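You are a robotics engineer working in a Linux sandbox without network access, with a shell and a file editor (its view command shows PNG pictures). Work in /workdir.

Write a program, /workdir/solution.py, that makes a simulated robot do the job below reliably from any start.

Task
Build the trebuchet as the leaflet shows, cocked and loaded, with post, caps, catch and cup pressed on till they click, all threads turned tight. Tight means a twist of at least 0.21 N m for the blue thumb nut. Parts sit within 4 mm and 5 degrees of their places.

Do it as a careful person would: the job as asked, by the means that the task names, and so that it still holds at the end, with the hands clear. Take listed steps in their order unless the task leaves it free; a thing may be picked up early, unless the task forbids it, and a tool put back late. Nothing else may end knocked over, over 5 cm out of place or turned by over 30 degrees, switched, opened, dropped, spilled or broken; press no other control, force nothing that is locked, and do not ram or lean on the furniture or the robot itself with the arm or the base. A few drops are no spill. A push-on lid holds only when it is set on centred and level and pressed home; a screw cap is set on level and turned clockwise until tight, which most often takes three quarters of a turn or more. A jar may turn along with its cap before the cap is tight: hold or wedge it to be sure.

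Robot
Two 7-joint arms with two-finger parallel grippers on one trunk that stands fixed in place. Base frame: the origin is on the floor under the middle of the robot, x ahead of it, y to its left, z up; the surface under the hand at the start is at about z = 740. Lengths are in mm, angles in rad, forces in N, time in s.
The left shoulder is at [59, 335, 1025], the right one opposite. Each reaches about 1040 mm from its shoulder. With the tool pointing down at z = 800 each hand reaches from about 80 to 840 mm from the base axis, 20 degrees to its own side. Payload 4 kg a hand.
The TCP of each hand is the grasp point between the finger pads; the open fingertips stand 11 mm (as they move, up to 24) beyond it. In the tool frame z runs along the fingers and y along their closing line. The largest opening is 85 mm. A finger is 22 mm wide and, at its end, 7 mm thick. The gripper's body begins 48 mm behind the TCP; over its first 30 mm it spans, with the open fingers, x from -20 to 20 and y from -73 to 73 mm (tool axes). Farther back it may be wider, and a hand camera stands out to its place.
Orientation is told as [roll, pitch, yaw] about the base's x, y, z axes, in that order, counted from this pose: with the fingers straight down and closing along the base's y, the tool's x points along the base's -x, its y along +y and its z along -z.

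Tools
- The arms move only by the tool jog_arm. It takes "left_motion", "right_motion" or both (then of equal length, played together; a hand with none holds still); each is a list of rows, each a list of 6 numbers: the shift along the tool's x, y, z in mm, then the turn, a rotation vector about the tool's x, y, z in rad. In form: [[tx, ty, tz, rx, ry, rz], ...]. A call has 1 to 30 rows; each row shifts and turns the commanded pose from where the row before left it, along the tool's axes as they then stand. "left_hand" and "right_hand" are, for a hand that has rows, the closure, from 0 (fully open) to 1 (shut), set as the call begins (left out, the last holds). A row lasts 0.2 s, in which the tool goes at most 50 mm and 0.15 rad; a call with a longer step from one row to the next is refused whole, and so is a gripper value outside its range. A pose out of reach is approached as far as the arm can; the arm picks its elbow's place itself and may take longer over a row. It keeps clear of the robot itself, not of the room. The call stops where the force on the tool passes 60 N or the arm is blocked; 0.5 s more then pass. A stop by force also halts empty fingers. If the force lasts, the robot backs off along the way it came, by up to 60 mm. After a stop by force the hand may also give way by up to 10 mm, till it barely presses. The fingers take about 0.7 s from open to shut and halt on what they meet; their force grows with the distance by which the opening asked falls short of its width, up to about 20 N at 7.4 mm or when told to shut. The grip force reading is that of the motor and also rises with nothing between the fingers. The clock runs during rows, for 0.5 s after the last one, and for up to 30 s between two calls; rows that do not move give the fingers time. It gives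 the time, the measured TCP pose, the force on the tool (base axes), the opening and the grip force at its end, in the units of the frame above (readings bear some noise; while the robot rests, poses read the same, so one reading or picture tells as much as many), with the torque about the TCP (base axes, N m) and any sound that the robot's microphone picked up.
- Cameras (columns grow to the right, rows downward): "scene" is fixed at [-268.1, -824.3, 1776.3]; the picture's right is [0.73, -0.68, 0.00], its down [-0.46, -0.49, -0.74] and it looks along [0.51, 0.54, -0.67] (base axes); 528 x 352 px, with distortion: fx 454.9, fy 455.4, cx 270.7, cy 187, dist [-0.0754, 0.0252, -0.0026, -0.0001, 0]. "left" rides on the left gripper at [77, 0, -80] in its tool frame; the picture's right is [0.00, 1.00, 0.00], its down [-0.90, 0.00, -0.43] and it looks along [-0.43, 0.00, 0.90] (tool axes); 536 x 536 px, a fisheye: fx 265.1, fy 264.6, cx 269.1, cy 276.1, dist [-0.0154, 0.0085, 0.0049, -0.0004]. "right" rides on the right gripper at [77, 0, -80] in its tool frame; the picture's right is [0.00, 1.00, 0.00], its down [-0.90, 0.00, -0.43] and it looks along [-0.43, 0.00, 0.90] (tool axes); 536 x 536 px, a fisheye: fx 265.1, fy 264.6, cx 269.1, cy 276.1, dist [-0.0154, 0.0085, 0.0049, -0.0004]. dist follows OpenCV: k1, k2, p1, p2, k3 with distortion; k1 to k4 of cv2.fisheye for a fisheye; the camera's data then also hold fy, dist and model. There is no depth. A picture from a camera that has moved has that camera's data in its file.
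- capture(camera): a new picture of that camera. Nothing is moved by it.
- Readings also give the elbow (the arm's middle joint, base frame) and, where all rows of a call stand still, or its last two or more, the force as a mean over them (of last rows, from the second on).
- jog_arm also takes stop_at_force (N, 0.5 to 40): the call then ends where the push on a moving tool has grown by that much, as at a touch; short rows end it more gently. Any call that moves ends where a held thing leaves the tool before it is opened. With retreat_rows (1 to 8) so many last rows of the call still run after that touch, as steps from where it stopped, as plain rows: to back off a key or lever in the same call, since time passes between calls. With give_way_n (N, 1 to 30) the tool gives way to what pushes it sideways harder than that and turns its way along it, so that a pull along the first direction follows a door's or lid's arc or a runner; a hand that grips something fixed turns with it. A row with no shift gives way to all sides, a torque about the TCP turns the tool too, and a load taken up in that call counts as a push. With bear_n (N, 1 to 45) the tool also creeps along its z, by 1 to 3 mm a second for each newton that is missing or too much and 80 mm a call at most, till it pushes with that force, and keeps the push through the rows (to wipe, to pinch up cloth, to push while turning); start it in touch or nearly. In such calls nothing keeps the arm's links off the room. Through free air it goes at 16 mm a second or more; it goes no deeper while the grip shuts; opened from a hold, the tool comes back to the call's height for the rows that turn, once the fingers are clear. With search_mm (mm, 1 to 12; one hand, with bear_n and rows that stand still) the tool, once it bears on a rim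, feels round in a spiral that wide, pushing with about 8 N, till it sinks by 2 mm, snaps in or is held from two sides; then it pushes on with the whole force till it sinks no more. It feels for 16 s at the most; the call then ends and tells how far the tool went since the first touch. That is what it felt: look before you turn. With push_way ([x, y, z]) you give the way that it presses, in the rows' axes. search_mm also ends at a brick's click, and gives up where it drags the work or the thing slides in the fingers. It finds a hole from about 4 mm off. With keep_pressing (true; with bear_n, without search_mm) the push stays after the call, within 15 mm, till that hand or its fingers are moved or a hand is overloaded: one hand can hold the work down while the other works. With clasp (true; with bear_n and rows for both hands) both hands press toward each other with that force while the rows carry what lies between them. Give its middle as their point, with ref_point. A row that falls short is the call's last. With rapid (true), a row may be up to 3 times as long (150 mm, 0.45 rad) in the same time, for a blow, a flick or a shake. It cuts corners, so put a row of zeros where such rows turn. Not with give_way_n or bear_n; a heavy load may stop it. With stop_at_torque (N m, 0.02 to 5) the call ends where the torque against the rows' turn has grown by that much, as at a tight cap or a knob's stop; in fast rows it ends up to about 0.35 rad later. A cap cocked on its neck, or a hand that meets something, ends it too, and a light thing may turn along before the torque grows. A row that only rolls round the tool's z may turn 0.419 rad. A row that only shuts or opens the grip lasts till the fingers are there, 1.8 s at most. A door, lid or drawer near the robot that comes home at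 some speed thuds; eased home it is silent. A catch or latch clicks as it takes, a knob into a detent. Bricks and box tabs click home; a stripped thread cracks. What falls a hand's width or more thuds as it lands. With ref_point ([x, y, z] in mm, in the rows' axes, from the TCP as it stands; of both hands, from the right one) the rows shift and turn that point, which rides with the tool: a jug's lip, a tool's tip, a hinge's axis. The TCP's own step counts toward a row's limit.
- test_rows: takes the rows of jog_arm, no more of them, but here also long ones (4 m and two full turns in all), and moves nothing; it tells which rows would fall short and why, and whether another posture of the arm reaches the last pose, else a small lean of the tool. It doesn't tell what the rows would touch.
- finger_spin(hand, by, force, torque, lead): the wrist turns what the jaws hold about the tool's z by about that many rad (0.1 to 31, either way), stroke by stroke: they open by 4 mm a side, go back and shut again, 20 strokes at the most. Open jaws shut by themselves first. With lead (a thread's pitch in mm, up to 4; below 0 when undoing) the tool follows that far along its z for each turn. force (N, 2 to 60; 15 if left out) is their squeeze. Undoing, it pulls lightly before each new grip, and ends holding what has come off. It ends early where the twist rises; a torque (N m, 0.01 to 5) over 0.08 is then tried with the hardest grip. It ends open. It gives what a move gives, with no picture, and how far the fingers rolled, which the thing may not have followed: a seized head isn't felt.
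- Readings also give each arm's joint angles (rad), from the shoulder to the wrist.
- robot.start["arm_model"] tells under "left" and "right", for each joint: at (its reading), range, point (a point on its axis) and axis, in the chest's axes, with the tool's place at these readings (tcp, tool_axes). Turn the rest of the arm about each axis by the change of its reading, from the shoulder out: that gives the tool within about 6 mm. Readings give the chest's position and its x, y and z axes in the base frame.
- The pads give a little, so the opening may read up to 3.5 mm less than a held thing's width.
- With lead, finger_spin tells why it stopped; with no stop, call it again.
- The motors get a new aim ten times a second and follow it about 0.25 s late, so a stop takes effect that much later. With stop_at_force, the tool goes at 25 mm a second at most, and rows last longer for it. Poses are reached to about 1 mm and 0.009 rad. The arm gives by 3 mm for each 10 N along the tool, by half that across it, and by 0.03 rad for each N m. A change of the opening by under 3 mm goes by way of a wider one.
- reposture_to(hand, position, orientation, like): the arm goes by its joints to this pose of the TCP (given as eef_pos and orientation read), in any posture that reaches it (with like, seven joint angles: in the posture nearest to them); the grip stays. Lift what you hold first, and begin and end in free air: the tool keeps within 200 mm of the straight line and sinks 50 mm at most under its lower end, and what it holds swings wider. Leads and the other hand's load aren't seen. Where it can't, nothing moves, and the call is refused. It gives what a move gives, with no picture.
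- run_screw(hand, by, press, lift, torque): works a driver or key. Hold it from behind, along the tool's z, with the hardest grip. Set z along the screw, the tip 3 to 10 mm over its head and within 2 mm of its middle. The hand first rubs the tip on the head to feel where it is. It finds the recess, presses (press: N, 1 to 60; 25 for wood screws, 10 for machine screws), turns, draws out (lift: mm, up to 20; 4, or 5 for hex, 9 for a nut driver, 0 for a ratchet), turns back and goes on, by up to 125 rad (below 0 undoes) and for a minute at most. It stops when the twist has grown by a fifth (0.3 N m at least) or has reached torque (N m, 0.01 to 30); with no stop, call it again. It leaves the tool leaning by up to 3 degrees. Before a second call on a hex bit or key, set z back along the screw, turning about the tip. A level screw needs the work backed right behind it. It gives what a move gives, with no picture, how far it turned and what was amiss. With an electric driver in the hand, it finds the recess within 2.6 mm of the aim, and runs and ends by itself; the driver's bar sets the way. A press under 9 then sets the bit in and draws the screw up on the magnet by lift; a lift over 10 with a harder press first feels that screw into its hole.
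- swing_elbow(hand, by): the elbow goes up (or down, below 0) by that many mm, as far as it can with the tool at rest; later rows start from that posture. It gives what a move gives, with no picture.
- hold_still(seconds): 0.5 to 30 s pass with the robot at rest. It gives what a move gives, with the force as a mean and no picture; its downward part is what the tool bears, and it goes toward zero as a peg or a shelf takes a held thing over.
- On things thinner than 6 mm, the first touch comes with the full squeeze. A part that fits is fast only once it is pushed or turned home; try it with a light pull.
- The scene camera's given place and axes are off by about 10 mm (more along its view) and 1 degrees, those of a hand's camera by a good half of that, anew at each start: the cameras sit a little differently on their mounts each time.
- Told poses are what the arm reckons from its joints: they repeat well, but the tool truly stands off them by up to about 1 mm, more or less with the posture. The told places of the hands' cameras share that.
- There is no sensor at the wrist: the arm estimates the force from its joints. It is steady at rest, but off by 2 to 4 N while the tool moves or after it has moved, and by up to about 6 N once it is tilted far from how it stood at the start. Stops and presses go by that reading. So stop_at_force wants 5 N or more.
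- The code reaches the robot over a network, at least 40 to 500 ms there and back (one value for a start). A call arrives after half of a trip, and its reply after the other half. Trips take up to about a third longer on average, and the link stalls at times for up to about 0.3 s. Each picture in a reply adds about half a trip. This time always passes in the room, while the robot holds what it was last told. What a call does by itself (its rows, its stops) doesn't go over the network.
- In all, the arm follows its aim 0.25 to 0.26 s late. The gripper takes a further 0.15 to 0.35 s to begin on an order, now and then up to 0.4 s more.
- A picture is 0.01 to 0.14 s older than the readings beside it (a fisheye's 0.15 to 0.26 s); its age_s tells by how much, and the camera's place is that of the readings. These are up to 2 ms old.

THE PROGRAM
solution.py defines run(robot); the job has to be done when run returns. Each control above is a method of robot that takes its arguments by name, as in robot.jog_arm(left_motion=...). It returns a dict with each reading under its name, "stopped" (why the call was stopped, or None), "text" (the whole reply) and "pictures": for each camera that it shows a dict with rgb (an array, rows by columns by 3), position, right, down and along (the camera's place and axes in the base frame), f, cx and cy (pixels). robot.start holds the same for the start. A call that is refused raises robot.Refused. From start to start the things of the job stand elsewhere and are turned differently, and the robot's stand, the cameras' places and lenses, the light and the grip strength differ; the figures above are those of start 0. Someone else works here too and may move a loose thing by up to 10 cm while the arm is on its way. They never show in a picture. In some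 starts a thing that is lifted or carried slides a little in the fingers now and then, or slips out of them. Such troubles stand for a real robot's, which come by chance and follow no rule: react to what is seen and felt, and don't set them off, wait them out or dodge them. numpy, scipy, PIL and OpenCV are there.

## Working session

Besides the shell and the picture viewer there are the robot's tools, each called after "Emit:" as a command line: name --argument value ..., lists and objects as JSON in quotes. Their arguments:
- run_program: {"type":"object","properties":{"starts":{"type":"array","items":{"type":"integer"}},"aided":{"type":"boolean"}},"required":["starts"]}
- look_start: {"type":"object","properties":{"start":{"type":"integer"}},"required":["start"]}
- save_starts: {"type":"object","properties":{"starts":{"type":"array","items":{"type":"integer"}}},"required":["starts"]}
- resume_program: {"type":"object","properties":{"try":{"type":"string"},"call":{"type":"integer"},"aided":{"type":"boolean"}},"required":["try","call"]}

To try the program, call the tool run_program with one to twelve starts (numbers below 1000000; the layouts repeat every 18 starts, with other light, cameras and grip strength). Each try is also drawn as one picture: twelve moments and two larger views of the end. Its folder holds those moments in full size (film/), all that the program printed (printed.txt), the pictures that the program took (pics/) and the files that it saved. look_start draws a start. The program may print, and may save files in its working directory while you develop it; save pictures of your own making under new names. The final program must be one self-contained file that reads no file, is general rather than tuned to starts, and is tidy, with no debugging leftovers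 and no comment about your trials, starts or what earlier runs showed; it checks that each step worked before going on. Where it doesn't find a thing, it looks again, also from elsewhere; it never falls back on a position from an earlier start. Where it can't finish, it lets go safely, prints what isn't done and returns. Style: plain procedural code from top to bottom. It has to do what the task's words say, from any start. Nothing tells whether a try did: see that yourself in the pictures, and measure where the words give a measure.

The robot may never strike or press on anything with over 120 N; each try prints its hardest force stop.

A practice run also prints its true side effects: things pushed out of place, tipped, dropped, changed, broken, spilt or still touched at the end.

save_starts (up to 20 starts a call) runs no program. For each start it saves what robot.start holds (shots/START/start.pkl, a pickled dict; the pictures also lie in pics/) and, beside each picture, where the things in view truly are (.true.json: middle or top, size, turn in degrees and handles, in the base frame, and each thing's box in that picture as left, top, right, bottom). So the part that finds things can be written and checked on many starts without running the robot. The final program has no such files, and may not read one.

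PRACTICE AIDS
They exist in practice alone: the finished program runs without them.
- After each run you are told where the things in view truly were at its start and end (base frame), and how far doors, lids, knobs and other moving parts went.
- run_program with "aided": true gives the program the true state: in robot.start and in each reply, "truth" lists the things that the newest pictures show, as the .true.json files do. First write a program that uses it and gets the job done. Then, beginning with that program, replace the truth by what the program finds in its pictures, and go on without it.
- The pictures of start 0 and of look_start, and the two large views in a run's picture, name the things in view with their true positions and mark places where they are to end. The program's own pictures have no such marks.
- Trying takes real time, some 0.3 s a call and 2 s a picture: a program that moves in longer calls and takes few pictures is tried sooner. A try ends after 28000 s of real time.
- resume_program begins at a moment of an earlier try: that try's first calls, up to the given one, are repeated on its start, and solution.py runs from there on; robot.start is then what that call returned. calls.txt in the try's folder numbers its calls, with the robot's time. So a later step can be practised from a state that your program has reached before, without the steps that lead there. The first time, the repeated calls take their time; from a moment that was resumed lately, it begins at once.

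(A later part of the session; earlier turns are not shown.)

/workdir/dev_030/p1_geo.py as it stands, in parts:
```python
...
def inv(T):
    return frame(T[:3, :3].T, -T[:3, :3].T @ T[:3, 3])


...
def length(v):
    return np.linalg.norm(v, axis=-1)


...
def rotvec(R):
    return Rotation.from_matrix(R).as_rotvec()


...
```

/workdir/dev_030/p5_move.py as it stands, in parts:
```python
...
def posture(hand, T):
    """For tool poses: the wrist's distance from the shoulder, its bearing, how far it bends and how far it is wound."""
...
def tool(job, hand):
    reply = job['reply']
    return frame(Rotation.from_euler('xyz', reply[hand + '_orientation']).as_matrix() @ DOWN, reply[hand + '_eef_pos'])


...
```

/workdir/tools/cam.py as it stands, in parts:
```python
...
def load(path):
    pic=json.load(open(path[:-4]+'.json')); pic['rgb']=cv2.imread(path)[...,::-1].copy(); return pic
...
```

```bash
cd /workdir; ls runs/031_start62/ | head -20; cat > tmp/a.py <<'E'
exec(open('tools/v.py').read())
for r,ns in (('031_start58',range(1,74,2)),('031_start62',range(40,92,2))):
  print(r)
  for n in ns:
    d=pickle.load(open(f'runs/{r}/v{n:03d}.pkl','rb')); h=d['hand']; T=tool(dict(reply=d['r']),h); A=d['state']['aim'][h]; m=inv(A)@T
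    print(n,h,T[:3,3].round(),(T-A)[:3,3].round(1),f'{length(rotvec(m[:3,:3])):.3f}',np.array(d['r'][h+'_joint angles']),np.array(d['r'][h+'_force']))
E
python3 tmp/a.py
```

```text
calls.txt
film
film.png
log.txt
ls.pkl
pics
printed.txt
rs.pkl
solution.py
v001.pkl
v002.pkl
v003.pkl
v004.pkl
v005.pkl
v006.pkl
v007.pkl
v008.pkl
v009.pkl
v010.pkl
v011.pkl
031_start58
1 left [ 459.  277. 1010.] [-0.1 -0.   0.5] 0.002 [-0.    0.27 -0.17  1.67  0.05  1.21  2.44] [-2.3  1.3 -0.6]
3 left [480.  -2. 986.] [1.  0.7 0.5] 0.004 [ 0.68  0.59  0.03  1.24 -0.02  1.32  0.92] [-2.4  2.3 -1. ]
5 left [ 450.   56. 1000.] [ 0.7 -0.5 -0.4] 0.002 [ 0.84  0.44  0.35  1.46 -0.15  1.27 -0.47] [ 0.3  2.  -2.1]
7 right [ 449. -203.  990.] [-0.5 -0.2 -0.7] 0.006 [ 1.18  0.54  1.32  1.72 -0.54  1.31 -2.89] [ 0.9 -0.9  1.3]
9 right [ 463. -199.  988.] [-86.5 234.3 -32.3] 1.513 [ 1.05  1.23  2.13  1.68 -1.13  2.05 -3.06] [0.1 1.8 1.1]
11 right [ 462. -200.  987.] [-38.2 -83.3 156.8] 2.378 [ 1.05  1.24  2.13  1.69 -1.13  2.05 -3.06] [-0.5  0.   1.9]
13 left [499. -56. 829.] [ 0.6 -0.2 -1.3] 0.005 [ 0.95  0.88  0.45  1.28 -0.39  1.07 -0.46] [-1.1  0.5 -0.5]
15 right [ 399. -314.  951.] [0.  0.  0.6] 0.002 [ 0.97  1.11  2.05  2.01 -0.94  1.76 -2.57] [-0.4  0.4  0.8]
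17 right [ 396. -316.  950.] [-2.8 -2.   0.2] 2.976 [ 0.83  1.33  2.27  2.02 -1.    2.05 -3.06] [-0.4  0.2  1.3]
19 right [ 428. -406.  774.] [ 1.5 -0.5  0.2] 0.005 [ 0.64  1.37  1.65  2.12 -1.36  1.53 -2.25] [-0.3  0.4  2. ]
21 right [518. -87. 900.] [-0.1 -0.2  0. ] 0.002 [ 1.15  1.26  1.78  1.5  -1.27  1.8  -2.94] [-0.7  0.2  2. ]
23 right [517. -90. 900.] [-1.7 -3.1  0.3] 2.464 [ 1.09  1.45  2.04  1.51 -1.47  2.05 -3.06] [-0.2  0.1  0.3]
25 right [ 428. -406.  775.] [ 0.1  1.  -1.3] 0.005 [ 0.64  1.38  1.66  2.12 -1.36  1.54 -2.26] [1.1 1.2 2.1]
27 right [ 521. -233.  849.] [-0.4  0.3 -1.2] 0.002 [ 0.95  1.28  1.7   1.74 -1.26  1.65 -2.31] [0.5 0.5 1.4]
29 right [ 400. -314.  770.] [-0.6  0.9 -0.8] 0.005 [ 0.95  1.44  1.71  2.18 -1.31  1.56 -2.48] [-0.4  0.1  1.9]
31 right [ 403. -316.  785.] [ 0.   0.1 -2.9] 0.005 [ 0.94  1.46  1.77  2.14 -1.27  1.63 -2.48] [-0.7  0.5 -2.3]
33 right [518. -87. 899.] [ 0.2 -1.2 -1. ] 1.833 [ 1.1   1.46  2.05  1.5  -1.48  2.05 -3.06] [-0.8 -0.5  1.6]
35 right [ 423. -321.  829.] [ 0.2  0.5 -1.1] 0.004 [ 0.74  1.29  1.64  1.84 -1.06  1.75 -2.59] [0.3 1.  0.7]
37 right [ 404. -316.  804.] [0.8 0.3 0.1] 0.006 [ 0.76  1.29  1.58  1.94 -1.1   1.68 -2.54] [-0.4  0.3 -2.9]
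39 right [ 404. -317.  788.] [-0.5  1.2 -3.2] 0.004 [ 0.75  1.3   1.53  1.93 -1.11  1.65 -2.56] [ 0.   0.4 -4.1]
41 right [520. -86. 901.] [ 0.9 -0.6  1.1] 0.011 [ 1.16  1.19  1.69  1.49 -1.21  1.71 -2.97] [ 0.2 -0.7  0.6]
43 right [519. -90. 901.] [ 0.  -3.6  0.9] 2.464 [ 1.09  1.44  2.04  1.5  -1.47  2.05 -3.06] [0.4 0.9 1.8]
45 right [ 398. -315.  774.] [1.2 1.4 1.3] 0.007 [ 0.9   1.34  1.65  2.25 -1.35  1.5  -2.35] [-0.2  0.3  2. ]
47 right [519. -87. 899.] [ 0.6 -0.9 -1. ] 0.005 [ 1.15  1.24  1.75  1.49 -1.25  1.77 -2.95] [-1.   1.4  1.3]
49 right [518. -88. 899.] [-0.4 -2.3 -1.2] 2.453 [ 1.1   1.45  2.04  1.5  -1.47  2.05 -3.06] [-0.1  0.7  2. ]
51 right [ 396. -315.  950.] [-1.9 -0.8 -0.1] 1.304 [ 0.83  1.33  2.27  2.02 -1.    2.05 -3.06] [-0.5  0.4  1.4]
53 right [ 417. -316.  831.] [-0.5 -0.2 -0.2] 0.009 [ 0.86  1.34  1.74  1.92 -1.08  1.71 -2.61] [0.8 0.1 1.3]
55 right [ 405. -318.  810.] [0.6 0.3 1.5] 0.008 [ 0.88  1.3   1.64  1.98 -1.07  1.59 -2.61] [-0.1  0.7 -2.5]
57 right [519. -87. 899.] [ 0.4 -0.8 -1.4] 0.006 [ 1.16  1.2   1.69  1.49 -1.2   1.71 -2.97] [0.7 0.6 0.9]
59 right [517. -88. 899.] [-1.4 -2.4 -1.2] 2.459 [ 1.1   1.45  2.04  1.5  -1.47  2.05 -3.06] [0.1 0.1 0.9]
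61 right [ 398. -321.  949.] [-0.8 -2.1 -0.7] 1.308 [ 0.81  1.33  2.26  2.01 -1.    2.05 -3.06] [-1.4  0.4  1.9]
63 right [ 435. -338.  813.] [ 1.2 -0.5  0.5] 0.008 [ 0.36  1.27  1.21  1.44 -0.9   1.92 -2.76] [-0.6  0.7 -0.5]
65 right [ 401. -315.  816.] [ 1.5 -0.1  0.1] 0.012 [ 0.53  1.29  1.3   1.56 -0.85  1.89 -2.75] [-0.6  0.4 -3.1]
67 right [518. -87. 901.] [-0.  -0.6  0.8] 1.831 [ 1.1   1.45  2.04  1.5  -1.47  2.05 -3.06] [-0.1  0.2  2.1]
69 right [ 436. -334.  817.] [ 0.6 -0.9  2. ] 0.007 [ 0.41  1.29  1.26  1.43 -0.9   1.94 -2.8 ] [ 0.   0.8 -1. ]
71 right [ 391. -318.  949.] [-0.5 -0.7 -0.9] 1.288 [ 0.83  1.33  2.27  2.03 -0.99  2.05 -3.06] [-0.2  1.2  1.8]Traceback (most recent call last):
  File "/workdir/tmp/a.py", line 5, in <module>
    d=pickle.load(open(f'runs/{r}/v{n:03d}.pkl','rb')); h=d['hand']; T=tool(dict(reply=d['r']),h); A=d['state']['aim'][h]; m=inv(A)@T
                  ~~~~^^^^^^^^^^^^^^^^^^^^^^^^^^^^^^^
FileNotFoundError: [Errno 2] No such file or directory: 'runs/031_start58/v073.pkl'
```

```bash
cd /workdir; cat > tmp/a.py <<'E'
exec(open('tools/v.py').read())
for r,ns in (('031_start62',list(range(1,20,3))+list(range(56,91,2))),):
  print(r)
  for n in ns:
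    d=pickle.load(open(f'runs/{r}/v{n:03d}.pkl','rb')); h=d['hand']; T=tool(dict(reply=d['r']),h); A=d['state']['aim'][h]; m=inv(A)@T
    print(n,h,T[:3,3].round(),(T-A)[:3,3].round(1),f'{length(rotvec(m[:3,:3])):.3f}',np.array(d['r'][h+'_joint angles']),f'w{posture(h,T)[3]:.2f}')
print('start / park')
for D in sorted(glob.glob('runs/03[01]*')):
    s=pickle.load(open(D+'/ls.pkl','rb'))['r']; a=pickle.load(open(D+'/v001.pkl','rb'))['r']; b=pickle.load(open(D+'/v006.pkl','rb'))['r']
    f=lambda x:' '.join(f'{q:5.1f}' for q in x)
    print(D[-2:],'L',f(s['left_joint angles']),'|',f(b['left_joint angles']),'  R',f(s['right_joint angles']),'|',f(a['right_joint angles']))
E
python3 tmp/a.py; python3 -c "
import pickle
s=pickle.load(open('/workdir/shots/0/start.pkl','rb'))
for h in ('left','right'): print([j['range'] for j in s['arm_model'][h]['joints']] if 'joints' in s['arm_model'][h] else s['arm_model'][h])"
```

```text
031_start62
1 left [ 512.  440. 1010.] [-0.   0.  -0.2] 0.005 [ 0.52  0.73  1.43  1.49 -0.72  1.54 -2.77] w0.30
4 left [514. 177. 988.] [ -88.2 -233.6  -32.1] 1.679 [ 1.    1.23  2.05  1.5  -1.23  2.04 -3.06] w0.93
7 right [502. -40. 990.] [-0.1  0.2 -0.2] 0.004 [ 0.3   0.62 -0.5   1.25  0.29  1.34  2.35] w0.58
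10 right [ 502.  -80. 1000.] [-0.2  0.3 -0.4] 0.007 [ 0.64  0.51  0.21  1.34 -0.1   1.31 -0.43] w3.66
13 left [391. 351. 996.] [-160.4  249.5  166.4] 1.744 [ 0.75  1.22  2.29  1.93 -0.92  2.05 -3.06] w1.35
16 left [378.  -8. 774.] [ 0.9  0.5 -0.6] 0.003 [ 1.57  1.5   1.73  1.82 -1.46  1.7  -3.04] w1.00
19 right [381. -10. 950.] [-0.2 -0.8 -0.3] 0.007 [ 0.92  0.43  0.2   1.64 -0.1   1.08 -1.45] w4.69
56 right [502. -38. 991.] [ 0.8 -0.5  0.7] 0.005 [ 0.48  0.58 -0.19  1.25  0.11  1.32  2.48] w0.60
58 right [ 601. -268. 1021.] [ 0.3 -0.6  1. ] 0.009 [ 0.31  0.59  0.39  1.15 -0.21  1.43  0.92] w2.39
60 left [572. 366. 950.] [ 0.1 -0.3  0.4] 0.003 [ 0.85  1.22  1.98  2.03 -1.54  1.51 -1.9 ] w0.09
62 left [600. 122. 954.] [-0.4 -0.3  0.3] 0.005 [ 1.24  1.35  2.01  1.78 -1.55  1.5  -2.53] w0.66
64 left [578. 121. 984.] [-26.6  -1.3  84.1] 1.030 [ 1.1   1.41  2.24  1.61 -1.55  1.9  -3.06] w1.02
66 left [671. 376. 898.] [0.3 0.2 1.6] 0.005 [ 0.71  1.38  1.86  1.79 -1.75  1.48 -2.07] w0.08
68 left [499. 122. 953.] [ 1.2 -0.3 -0.1] 0.006 [ 1.42  1.44  2.21  2.04 -1.47  1.64 -2.49] w0.95
70 left [430. 232. 766.] [ 1.1 -1.3 -0.4] 0.008 [ 1.09  1.48  1.72  2.1  -1.42  1.65 -2.31] w0.46
72 left [562.  83. 978.] [-9.1  9.8 12.7] 0.010 [ 0.99  1.26  1.98  1.19 -1.41  2.05 -3.06] w0.68
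74 left [560.  85. 977.] [-10.5  12.5   8.5] 2.291 [ 1.    1.26  1.98  1.22 -1.41  2.04 -3.06] w0.70
76 left [429. 232. 766.] [-0.7 -0.7  0.5] 0.006 [ 1.09  1.34  1.58  2.1  -1.36  1.47 -2.35] w0.47
78 left [572. 172. 867.] [-0.4 -0.6  0.2] 0.005 [ 0.95  1.24  1.62  1.46 -1.23  1.65 -2.6 ] w0.31
80 left [538. 414. 950.] [-1.   0.5  0.2] 1.769 [ 0.48  1.33  2.05  1.53 -1.31  2.05 -3.06] w0.93
82 left [540. 415. 950.] [0.5 0.3 0.5] 0.004 [ 0.54  1.15  1.82  1.54 -1.15  1.81 -2.91] w0.70
84 left [538. 417. 950.] [-2.3  1.7 -0.2] 2.532 [ 0.48  1.33  2.06  1.55 -1.32  2.05 -3.06] w0.95
86 left [538. 415. 950.] [-1.2  0.8  0. ] 1.758 [ 0.48  1.33  2.06  1.55 -1.32  2.05 -3.06] w0.94
88 left [540. 415. 951.] [0.3 0.2 0.8] 0.001 [ 0.54  1.16  1.83  1.53 -1.15  1.82 -2.9 ] w0.70
90 left [537. 416. 949.] [-2.2  1.6 -0.6] 2.535 [ 0.48  1.33  2.06  1.55 -1.32  2.05 -3.06] w0.94
start / park
36 L   0.0   0.3  -0.5   1.5   0.1   1.4   2.6 |  -0.0  -0.0   0.4   1.8   0.0   1.3   2.8   R  -0.1   0.5  -0.7   1.4   0.3   1.4   2.5 |  -0.8  -0.0  -0.4   1.8  -0.0   1.3   2.9
37 L  -0.2   0.6  -0.8   1.5   0.4   1.3   2.5 |  -0.4  -0.0   0.1   1.8  -0.0   1.3   2.9   R  -0.5   0.6  -1.2   1.5   0.5   1.4   2.4 |  -1.9   0.1  -1.6   1.8   0.1   1.3   2.7
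41 L   0.4   0.4  -0.4   1.2   0.2   1.5   2.4 |   0.0  -0.0   0.5   1.8   0.0   1.3   2.8   R  -0.7   0.7  -1.5   1.6   0.7   1.5   2.4 |  -1.7   0.5  -1.8   1.8   0.5   1.5   2.2
42 L  -0.6   0.8  -1.2   1.4   0.7   1.4   2.6 |  -1.5   0.0  -1.0   1.8   0.0   1.3   2.9   R   0.1   0.4  -0.7   1.4   0.2   1.4   2.4 |  -0.6  -0.0  -0.2   1.8  -0.0   1.3   2.9
44 L  -0.7   0.6  -1.3   1.6   0.6   1.4   2.5 |  -1.0  -0.0  -0.5   1.8  -0.0   1.3   2.9   R   0.6   0.3  -0.2   1.5   0.1   1.4   2.4 |  -0.1  -0.0   0.3   1.8   0.0   1.3   2.8
45 L   0.7   0.3  -0.1   1.5   0.0   1.4   2.4 |   0.6  -0.1   1.0   1.9   0.1   1.3   2.8   R   2.1  -0.7   1.4   1.6   0.7   1.7   2.4 |  -0.3  -0.0   0.2   1.8   0.0   1.3   2.9
47 L   0.1   0.5  -0.5   1.3   0.2   1.4   2.6 |  -0.1  -0.0   0.3   1.8   0.0   1.3   2.9   R  -0.8   0.6  -1.5   1.6   0.6   1.5   2.4 |  -1.7   0.5  -1.8   1.8   0.5   1.5   2.2
48 L   0.1   0.6  -0.6   1.3   0.3   1.3   2.5 |  -0.1  -0.0   0.3   1.8   0.0   1.3   2.9   R  -0.5   0.5  -1.1   1.5   0.5   1.4   2.5 |  -1.5   0.0  -1.1   1.8   0.0   1.3   2.9
50 L  -0.3   0.6  -0.9   1.5   0.4   1.3   2.5 |  -0.6  -0.0  -0.2   1.8   0.0   1.3   2.9   R   0.0   0.4  -0.7   1.4   0.2   1.4   2.5 |  -0.6  -0.0  -0.2   1.8  -0.0   1.3   2.9
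51 L  -0.2   0.6  -0.9   1.4   0.4   1.4   2.4 |  -0.6  -0.0  -0.1   1.8  -0.0   1.3   2.9   R  -0.6   0.6  -1.2   1.5   0.5   1.5   2.4 |  -1.8   0.3  -1.7   1.8   0.3   1.4   2.5
52 L  -0.1   0.5  -0.7   1.3   0.3   1.4   2.6 |  -0.3  -0.0   0.1   1.8   0.0   1.3   2.9   R  -0.3   0.3  -0.8   1.5   0.2   1.4   2.6 |  -0.8  -0.0  -0.4   1.8  -0.0   1.3   2.9
53 L  -0.1   0.5  -0.7   1.4   0.3   1.4   2.5 |  -0.4  -0.0   0.1   1.8  -0.0   1.3   2.9   R  -0.4   0.6  -1.1   1.5   0.5   1.4   2.4 |  -1.6   0.0  -1.2   1.8   0.0   1.3   2.9
54 L  -0.1   0.3  -0.6   1.5   0.2   1.5   2.6 |  -0.1  -0.0   0.3   1.8   0.0   1.3   2.9   R  -0.2   0.6  -0.9   1.4   0.4   1.3   2.5 |  -1.1  -0.0  -0.6   1.8  -0.0   1.3   2.9
55 L   0.2   0.3  -0.5   1.4   0.2   1.5   2.5 |   0.0  -0.0   0.4   1.9   0.0   1.3   2.8   R  -0.2   0.5  -0.9   1.4   0.4   1.4   2.5 |  -1.1  -0.0  -0.6   1.8  -0.0   1.3   2.9
56 L  -0.0   0.3  -0.7   1.4   0.2   1.5   2.5 |  -0.2  -0.0   0.2   1.8   0.0   1.3   2.9   R  -0.2   0.5  -0.9   1.4   0.4   1.4   2.5 |  -1.1  -0.0  -0.6   1.8  -0.0   1.3   2.9
57 L  -0.6   0.5  -1.4   1.5   0.5   1.5   2.3 |  -1.2  -0.0  -0.7   1.8  -0.0   1.3   2.9   R  -0.3   0.5  -0.9   1.4   0.4   1.5   2.5 |  -1.1  -0.0  -0.6   1.8  -0.0   1.3   2.9
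58 L   0.3   0.4  -0.4   1.2   0.1   1.5   2.4 |   0.1  -0.0   0.5   1.9   0.0   1.3   2.8   R   0.5   0.3   1.0   1.5  -0.3   1.5  -2.6 |   1.2   0.3   2.0   1.9  -0.3   1.4  -3.0
59 L   0.2   0.4  -0.4   1.3   0.2   1.5   2.5 |  -0.0  -0.0   0.4   1.9   0.0   1.3   2.9   R  -0.8   0.6  -1.5   1.5   0.6   1.6   2.5 |  -1.7   0.4  -1.8   1.8   0.4   1.4   2.3
60 L  -0.2   0.4  -0.6   1.6   0.2   1.2   2.8 |  -0.3  -0.0   0.1   1.8   0.0   1.3   2.9   R  -0.0   0.5  -0.7   1.3   0.3   1.4   2.5 |  -0.8  -0.0  -0.4   1.8  -0.0   1.3   2.9
62 L   0.8   0.5   1.3   1.6  -0.5   1.4  -2.5 |   0.8   0.7   2.1   1.9  -0.6   1.7  -2.5   R   0.1   0.4  -0.6   1.5   0.2   1.3   2.4 |  -0.6  -0.0  -0.1   1.8   0.0   1.3   2.9
63 L   0.2   0.4  -0.5   1.4   0.2   1.4   2.4 |   0.0  -0.0   0.4   1.8   0.0   1.3   2.8   R  -0.8   0.6  -1.3   1.5   0.6   1.5   2.6 |  -1.8   0.3  -1.7   1.8   0.3   1.4   2.5
64 L  -0.1   0.3  -0.5   1.4   0.1   1.4   2.8 |  -0.1  -0.0   0.3   1.8   0.0   1.3   2.9   R   0.1   0.4  -0.6   1.4   0.2   1.5   2.5 |  -0.6  -0.0  -0.1   1.8  -0.0   1.3   2.9
66 L   0.0   0.5  -0.6   1.4   0.3   1.3   2.5 |  -0.1  -0.0   0.3   1.8   0.0   1.3   2.9   R  -0.6   0.6  -1.4   1.4   0.6   1.6   2.4 |  -1.7   0.4  -1.8   1.8   0.4   1.4   2.3
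70 L  -0.1   0.6  -0.7   1.3   0.4   1.4   2.5 |  -0.3  -0.0   0.1   1.8   0.0   1.3   2.9   R  -0.7   0.6  -1.4   1.5   0.6   1.6   2.5 |  -1.7   0.4  -1.8   1.8   0.4   1.4   2.3
{'at': [-0.14015, 0.25342, -0.68277, 1.5214, 0.16092, 1.42279, 2.59199], 'range': [[-3.05433, 3.05433], [-2.19911, 2.19911], [-3.05433, 3.05433], [0.03491, 2.53073], [-3.05433, 3.05433], [-2.04204, 2.04204], [-3.05433, 3.05433]], 'point': [[60.0, 330.0, -128.4], [59.3, 335.3, 0.0], [110.6, 349.0, 203.7], [159.7, 350.9, 408.3], [332.2, 237.7, 378.8], [421.5, 182.7, 363.3], [421.5, 182.5, 195.8]], 'axis': [[0.0, 0.0, -1.0], [-0.1398, 0.9902, 0.0], [0.2483, 0.035, 0.968], [0.4963, 0.8536, -0.1582], [0.8431, -0.5174, -0.1466], [0.523, 0.8523, 0.0003], [0.0009, -0.0002, -1.0]], 'slides': [False, False, False, False, False, False, False], 'tcp': [421.7, 182.5, 53.8], 'tool_axes': [[-1.0, 0.0008, -0.0009], [0.0008, 1.0, -0.0002], [0.0009, -0.0002, -1.0]]}
{'at': [-0.34505, 0.53966, -1.02032, 1.3919, 0.45832, 1.45735, 2.48011], 'range': [[-3.05433, 3.05433], [-2.19911, 2.19911], [-3.05433, 3.05433], [0.03491, 2.53073], [-3.05433, 3.05433], [-2.04204, 2.04204], [-3.05433, 3.05433]], 'point': [[60.0, -330.0, -128.4], [58.2, -335.1, 0.0], [157.8, -377.6, 180.5], [256.2, -409.5, 363.8], [416.7, -277.8, 343.2], [499.7, -213.2, 331.4], [500.0, -213.2, 163.9]], 'axis': [[0.0, 0.0, 1.0], [0.3382, 0.9411, 0.0], [-0.4836, 0.1738, -0.8579], [-0.5111, 0.7396, 0.4379], [-0.7853, -0.6089, 0.1119], [-0.613, 0.7901, -0.002], [-0.0023, 0.0007, 1.0]], 'slides': [False, False, False, False, False, False, False], 'tcp': [500.3, -213.3, 21.9], 'tool_axes': [[-1.0, 0.0017, -0.0023], [0.0017, 1.0, -0.0007], [0.0023, -0.0007, -1.0]]}
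```

```bash
cd /workdir; wc -l dev/p*.py; cat tools/mk.sh; ls
```

```text
   73 dev/p1_geo.py
  185 dev/p2_shapes.py
  202 dev/p3_vision.py
  265 dev/p4_find.py
  214 dev/p5_move.py
  156 dev/p6_plan.py
  515 dev/p7_job.py
 1610 total
#!/bin/bash
cd /workdir; cat dev/p[1-9]_*.py > solution.py
for f in "$@"; do cat dev/$f.py >> solution.py; done
python3 -m pyflakes solution.py 2>/dev/null; python3 -c "import ast;ast.parse(open('/workdir/solution.py').read())"; wc -l solution.py
dev
dev_029
dev_030
pics
runs
shots
solution.py
start0
tmp
tools
```

```bash
cd /workdir; cat dev/p5_move.py
```

```text
# ---------------------------------------------------------------- reach and room
SIDE = dict(left=1, right=-1)
UP = np.array([0, 0, 1.0])
MARGINS = (0, 2, 4, 8, 12, 18)
CORNER = np.array([100.0, -900.0])


def posture(hand, T):
    """For tool poses: the wrist's distance from the shoulder, its bearing, how far it bends and how far it is wound."""
    z, s = T[..., :3, 2], SIDE[hand]
    arm = T[..., :3, 3] - 309.5 * z - (59, 335 * s, 1025)
    far, way = length(arm), unit(arm)
    along = ((421 ** 2 - 314 ** 2 + far ** 2) / (2 * far))[..., None]
    forearm = unit(arm - way * along - unit(UP - way * way[..., 2:]) * np.sqrt(np.maximum(421 ** 2 - along ** 2, 0)))
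    hinge = np.cross(forearm, z) + 0.5 * unit(np.cross(UP, way))
    winding = s * np.arctan2(-(hinge * T[..., :3, 0]).sum(-1), (hinge * T[..., :3, 1]).sum(-1))
    bend = np.arccos(np.clip((forearm * z).sum(-1), -1, 1))
    return far, np.arctan2(arm[..., 1], arm[..., 0]), bend, (winding + 0.4) % (2 * np.pi) - 0.4


def strain(hand, T):
    """A cost for tool poses near the arm's limits; infinite beyond them."""
    far, _, bend, winding = posture(hand, T)
    able = (far < 718) & (far > 243) & (bend < 1.92) & (winding > 0.05) & (winding < 5.4)
    return np.where(able, np.maximum(far - 690, 0) / 40 + np.maximum(np.abs(winding - 2.7) - 2.2, 0), np.inf)


def upright(p, yaw, lean=(0, 0, 0)):
    return frame(turn(lean) @ rz(yaw) @ DOWN, p)


def lean_and_yaw(hand, T):
    """A tool pose's lean as a rotation vector, and its yaw, counted on as the wrist winds."""
    lean = unit(np.cross(-UP, T[:3, 2])) * np.arccos(np.clip(-T[2, 2], -1, 1))
    level = turn(-lean) @ T[:3, :3] @ DOWN
    _, bearing, _, winding = posture(hand, T)
    near = bearing + SIDE[hand] * winding
    return lean, near + wrap(np.arctan2(level[1, 0], level[0, 0]) - near)


def in_reach(hand, p, yaw):
    """A tool pose at p that leans outward just enough to be reached."""
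    axis = unit(np.cross(np.array(p) - (59, 335 * SIDE[hand], 0), UP))
    for lean in np.arange(0, 0.8, 0.05):
        T = upright(p, yaw, lean * axis)
        if posture(hand, T)[0] < 700:
            break
    return T


def hand_solids(opening):
    return finger_solids(opening) + [slab(12, 20, -121, -85, -44), slab(18, 14, -116, -85, 80),
                                     slab(23, 48, -172, -140, 57), drum(39, -180, -104), drum(50, -350, -180)]


@cache
def hand_cloud(closed, opened):
    """Points on the hand with its fingers between two openings. The last column tells the sparse ones."""
    pads = [s for w in (closed + 3, opened) for i, s in enumerate(finger_solids(w)[:10]) if i % 5 < 2]
    pads += [box((-11, s * (closed / 2 + 1.5), tip_reach(closed) - 1), (11, s * (opened / 2 + 7.5), tip_reach(closed)))
             for s in (-1, 1)]
    rest = [s for i, s in enumerate(hand_solids(opened)) if i >= 10 or i % 5 >= 2]
    fine, sparse = solid_points(pads, 5.0), solid_points(rest[:-1], 9.0)
    sparse = np.vstack([sparse[depth_in(sparse + (0, 0, 3), rest) < 0], solid_points(rest[-1:], 25.0)])
    return np.vstack([np.c_[fine, np.zeros(len(fine))], np.c_[sparse, np.ones(len(sparse))]])


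def terrain(job, without=None):
    """Maps of the height of all known things, in cells of 2 mm, widened by each of the margins in turn.

    What stands to the left and right of the work area is not known, so it counts as tall."""
    heights, sides = np.zeros((550, 900), np.float32), []
    for t in others_than(job, None):
        pts = apply(t['T'], SHAPES[t['kind']]['skin'])
        sides += [pts[:, 1].min(), pts[:, 1].max()]
        if t is not without:
            np.maximum.at(heights, cells_at(pts), (pts[:, 2] - TABLE).astype(np.float32))
    if len(sides) > 20:
        y = CORNER[1] + 2 * np.arange(900)
        heights[175:, (y < min(sides) - 125) | (y > max(sides) + 125)] = 200
    maps = [cv2.dilate(heights, cv2.getStructuringElement(cv2.MORPH_ELLIPSE, (r + 1, r + 1))) for r in MARGINS]
    return np.array([TABLE + 0.9 + m + 0.2 * r * (m > 0) for m, r in zip(maps, MARGINS)])


def cells_at(pts):
    i, j = ((pts[:, :2] - CORNER) / 2 + 0.5).astype(int).T
    return np.clip(i, 0, 549), np.clip(j, 0, 899)


def headroom(land, cloud, T):
    """For each margin, how far the cloud could sink from the tool pose T; below 0 it would collide."""
    pts = apply(T, cloud[:, :3])
    level = np.minimum(np.arange(len(MARGINS))[:, None] + cloud[:, 3].astype(int), len(MARGINS) - 1)
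    return (pts[:, 2] - 3 * cloud[:, 3] - land[(level,) + cells_at(pts)]).min(1)


# ---------------------------------------------------------------- moving
def command(job, name, **args):
    job['reply'] = getattr(job['robot'], name)(**args)
    job['heard'] += str(job['reply'].get('heard') or '')
    return job['reply']


def tool(job, hand):
    reply = job['reply']
    return frame(Rotation.from_euler('xyz', reply[hand + '_orientation']).as_matrix() @ DOWN, reply[hand + '_eef_pos'])


def opening(job, hand):
    return job['reply'][hand + '_opening']


def play(job, hand, poses, **options):
    """Sends the tool through these poses, one to a row. False if it was stopped."""
    for first in range(0, len(poses), 30):
        chunk = [job['aim'][hand]] + list(poses[first:first + 30])
        steps = [inv(A) @ B for A, B in zip(chunk[:-1], chunk[1:])]
        rows = [np.r_[S[:3, 3], rotvec(S[:3, :3])].tolist() for S in steps]
        stopped = command(job, 'jog_arm', **{hand + '_motion': rows}, **options)['stopped']
        job['aim'][hand] = tool(job, hand) if stopped or 'bear_n' in options else chunk[-1]
        if stopped:
            return False
    return True


def between(hand, A, B):
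    """The straight way from A to B as a function of the share gone, and its length and turn."""
    (lean0, yaw0), (lean1, yaw1) = lean_and_yaw(hand, A), lean_and_yaw(hand, B)

    def way(t):
        return upright(A[:3, 3] + t * (B[:3, 3] - A[:3, 3]), yaw0 + t * (yaw1 - yaw0), lean0 + t * (lean1 - lean0))

    return way, length(B[:3, 3] - A[:3, 3]), abs(yaw1 - yaw0) + length(lean1 - lean0)


def straight(hand, A, B, step):
    way, far, turned = between(hand, A, B)
    count = int(max(far / step, turned / 0.12)) + 1
    return [way((i + 1) / count) for i in range(count)]


def move(job, hand, T, step, **options):
    return play(job, hand, straight(hand, job['aim'][hand], T, step), **options)


def rise(job, hand, by, step=25.0):
    return move(job, hand, shift(z=by) @ job['aim'][hand], step)


def set_opening(job, hand, width):
    return play(job, hand, [job['aim'][hand]], **{hand + '_hand': float(np.clip(1 - width / 85.2, 0, 1))})


def travel(job, hand, T, above=0.0, part=None, width=None):
    """Takes the tool over all known things to T, or as near above T as it stays that far clear of them.

    A held part is carried low, so that it does not fall far. Empty fingers go to the width on the way."""
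    slack = inv(job['aim'][hand]) @ tool(job, hand)
    if length(slack[:3, 3]) > 2 or length(rotvec(slack[:3, :3])) > 0.015:
        job['aim'][hand] = tool(job, hand)
    A, now, land = job['aim'][hand], opening(job, hand), terrain(job, part)
    cloud = hand_cloud(*sorted([round(now), round(width or now)]))
    if part:
        skin = SHAPES[part['kind']]['skin']
        skin = apply(inv(part['grip']), skin[::len(skin) // 700 + 1])
        cloud = np.vstack([cloud, np.c_[skin, np.zeros(len(skin))]])
    T = shift(z=max(0, above - headroom(land, cloud, T)[2])) @ T
    way, far, turned = between(hand, A, T)
    t = np.linspace(0, 1, int(max(far / 6, turned / 0.05)) + 2)
    z = np.array([P[2, 3] - headroom(land, cloud, P)[-1] for P in map(way, t)]) + (26 if part else 35)
    z = np.maximum(z, np.interp(t, (0, 1), (A[2, 3], T[2, 3])) if not part else min(A[2, 3], T[2, 3]))
    z[0], z[-1] = max(z[0], A[2, 3]), max(z[-1], T[2, 3])
    z = np.minimum(np.maximum.accumulate(z), np.maximum.accumulate(z[::-1])[::-1])
    apart = np.abs(t[:, None] - t) * (length((T - A)[:2, 3]) + 100 * turned)
    z = (z - 1.5 * np.maximum(apart - 10, 0)).max(1)
    step = 24.0 if part else 42.0
    rows = np.r_[0, np.cumsum(np.maximum(np.hypot(length((T - A)[:2, 3]) * t[1], np.diff(z)) / step, turned * t[1] / 0.12))]
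    poses = [way(s) for s in np.interp(np.linspace(0, rows[-1], int(rows[-1]) + 2), rows, t)]
    for P, height in zip(poses, np.interp(np.linspace(0, rows[-1], len(poses)), rows, z)):
        P[2, 3] = height
    if poses[0][2, 3] > A[2, 3] + 1:
        poses = straight(hand, A, poses[0], step / 2) + poses
    if poses[-1][2, 3] > T[2, 3] + 1:
        poses += poses[-1:] + straight(hand, poses[-1], T, step / 2)
    if width is not None and abs(width - now) > 3:
        clear = next(i for i, P in enumerate(poses) if P[2, 3] >= z[0] - 1.01) + 1
        return (play(job, hand, poses[:clear] if clear > 1 else [])
                and play(job, hand, poses[clear - 1:], **{hand + '_hand': float(np.clip(1 - width / 85.2, 0, 1))}))
    return play(job, hand, poses)


def park(job, hand):
    """Takes a hand up and aside. A shoulder that is turned over backward, and so soon meets its limit, is righted there."""
    T = upright((330, 450 * SIDE[hand], 1060), 0.7 * SIDE[hand])
    if length((tool(job, hand) - T)[:3, 3]) > 20 and travel(job, hand, T, width=85):
        reply = job['reply']
        if reply[hand + '_joint angles'][1] < -0.2 or abs(reply[hand + '_joint angles'][0]) > 2.1:
            with suppress(job['robot'].Refused):
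                command(job, 'reposture_to', hand=hand, position=reply[hand + '_eef_pos'],
                        orientation=reply[hand + '_orientation'], like=[-0.4, 0.1, 0, 1.8, 0, 1.3, 2.8])
            job['aim'][hand] = tool(job, hand)


def take_turn(job, hand):
    park(job, 'left' if hand == 'right' else 'right')


def look(job, hand):
    """A picture from the hand's camera, once the arm is at rest."""
    command(job, 'hold_still', seconds=0.5)
    picture = job['robot'].capture(camera=hand)['pictures'][hand]
    return dict(make_view(picture, tool(job, hand), opening(job, hand), job['mount'][hand]), table=job['table'].get(hand))
```

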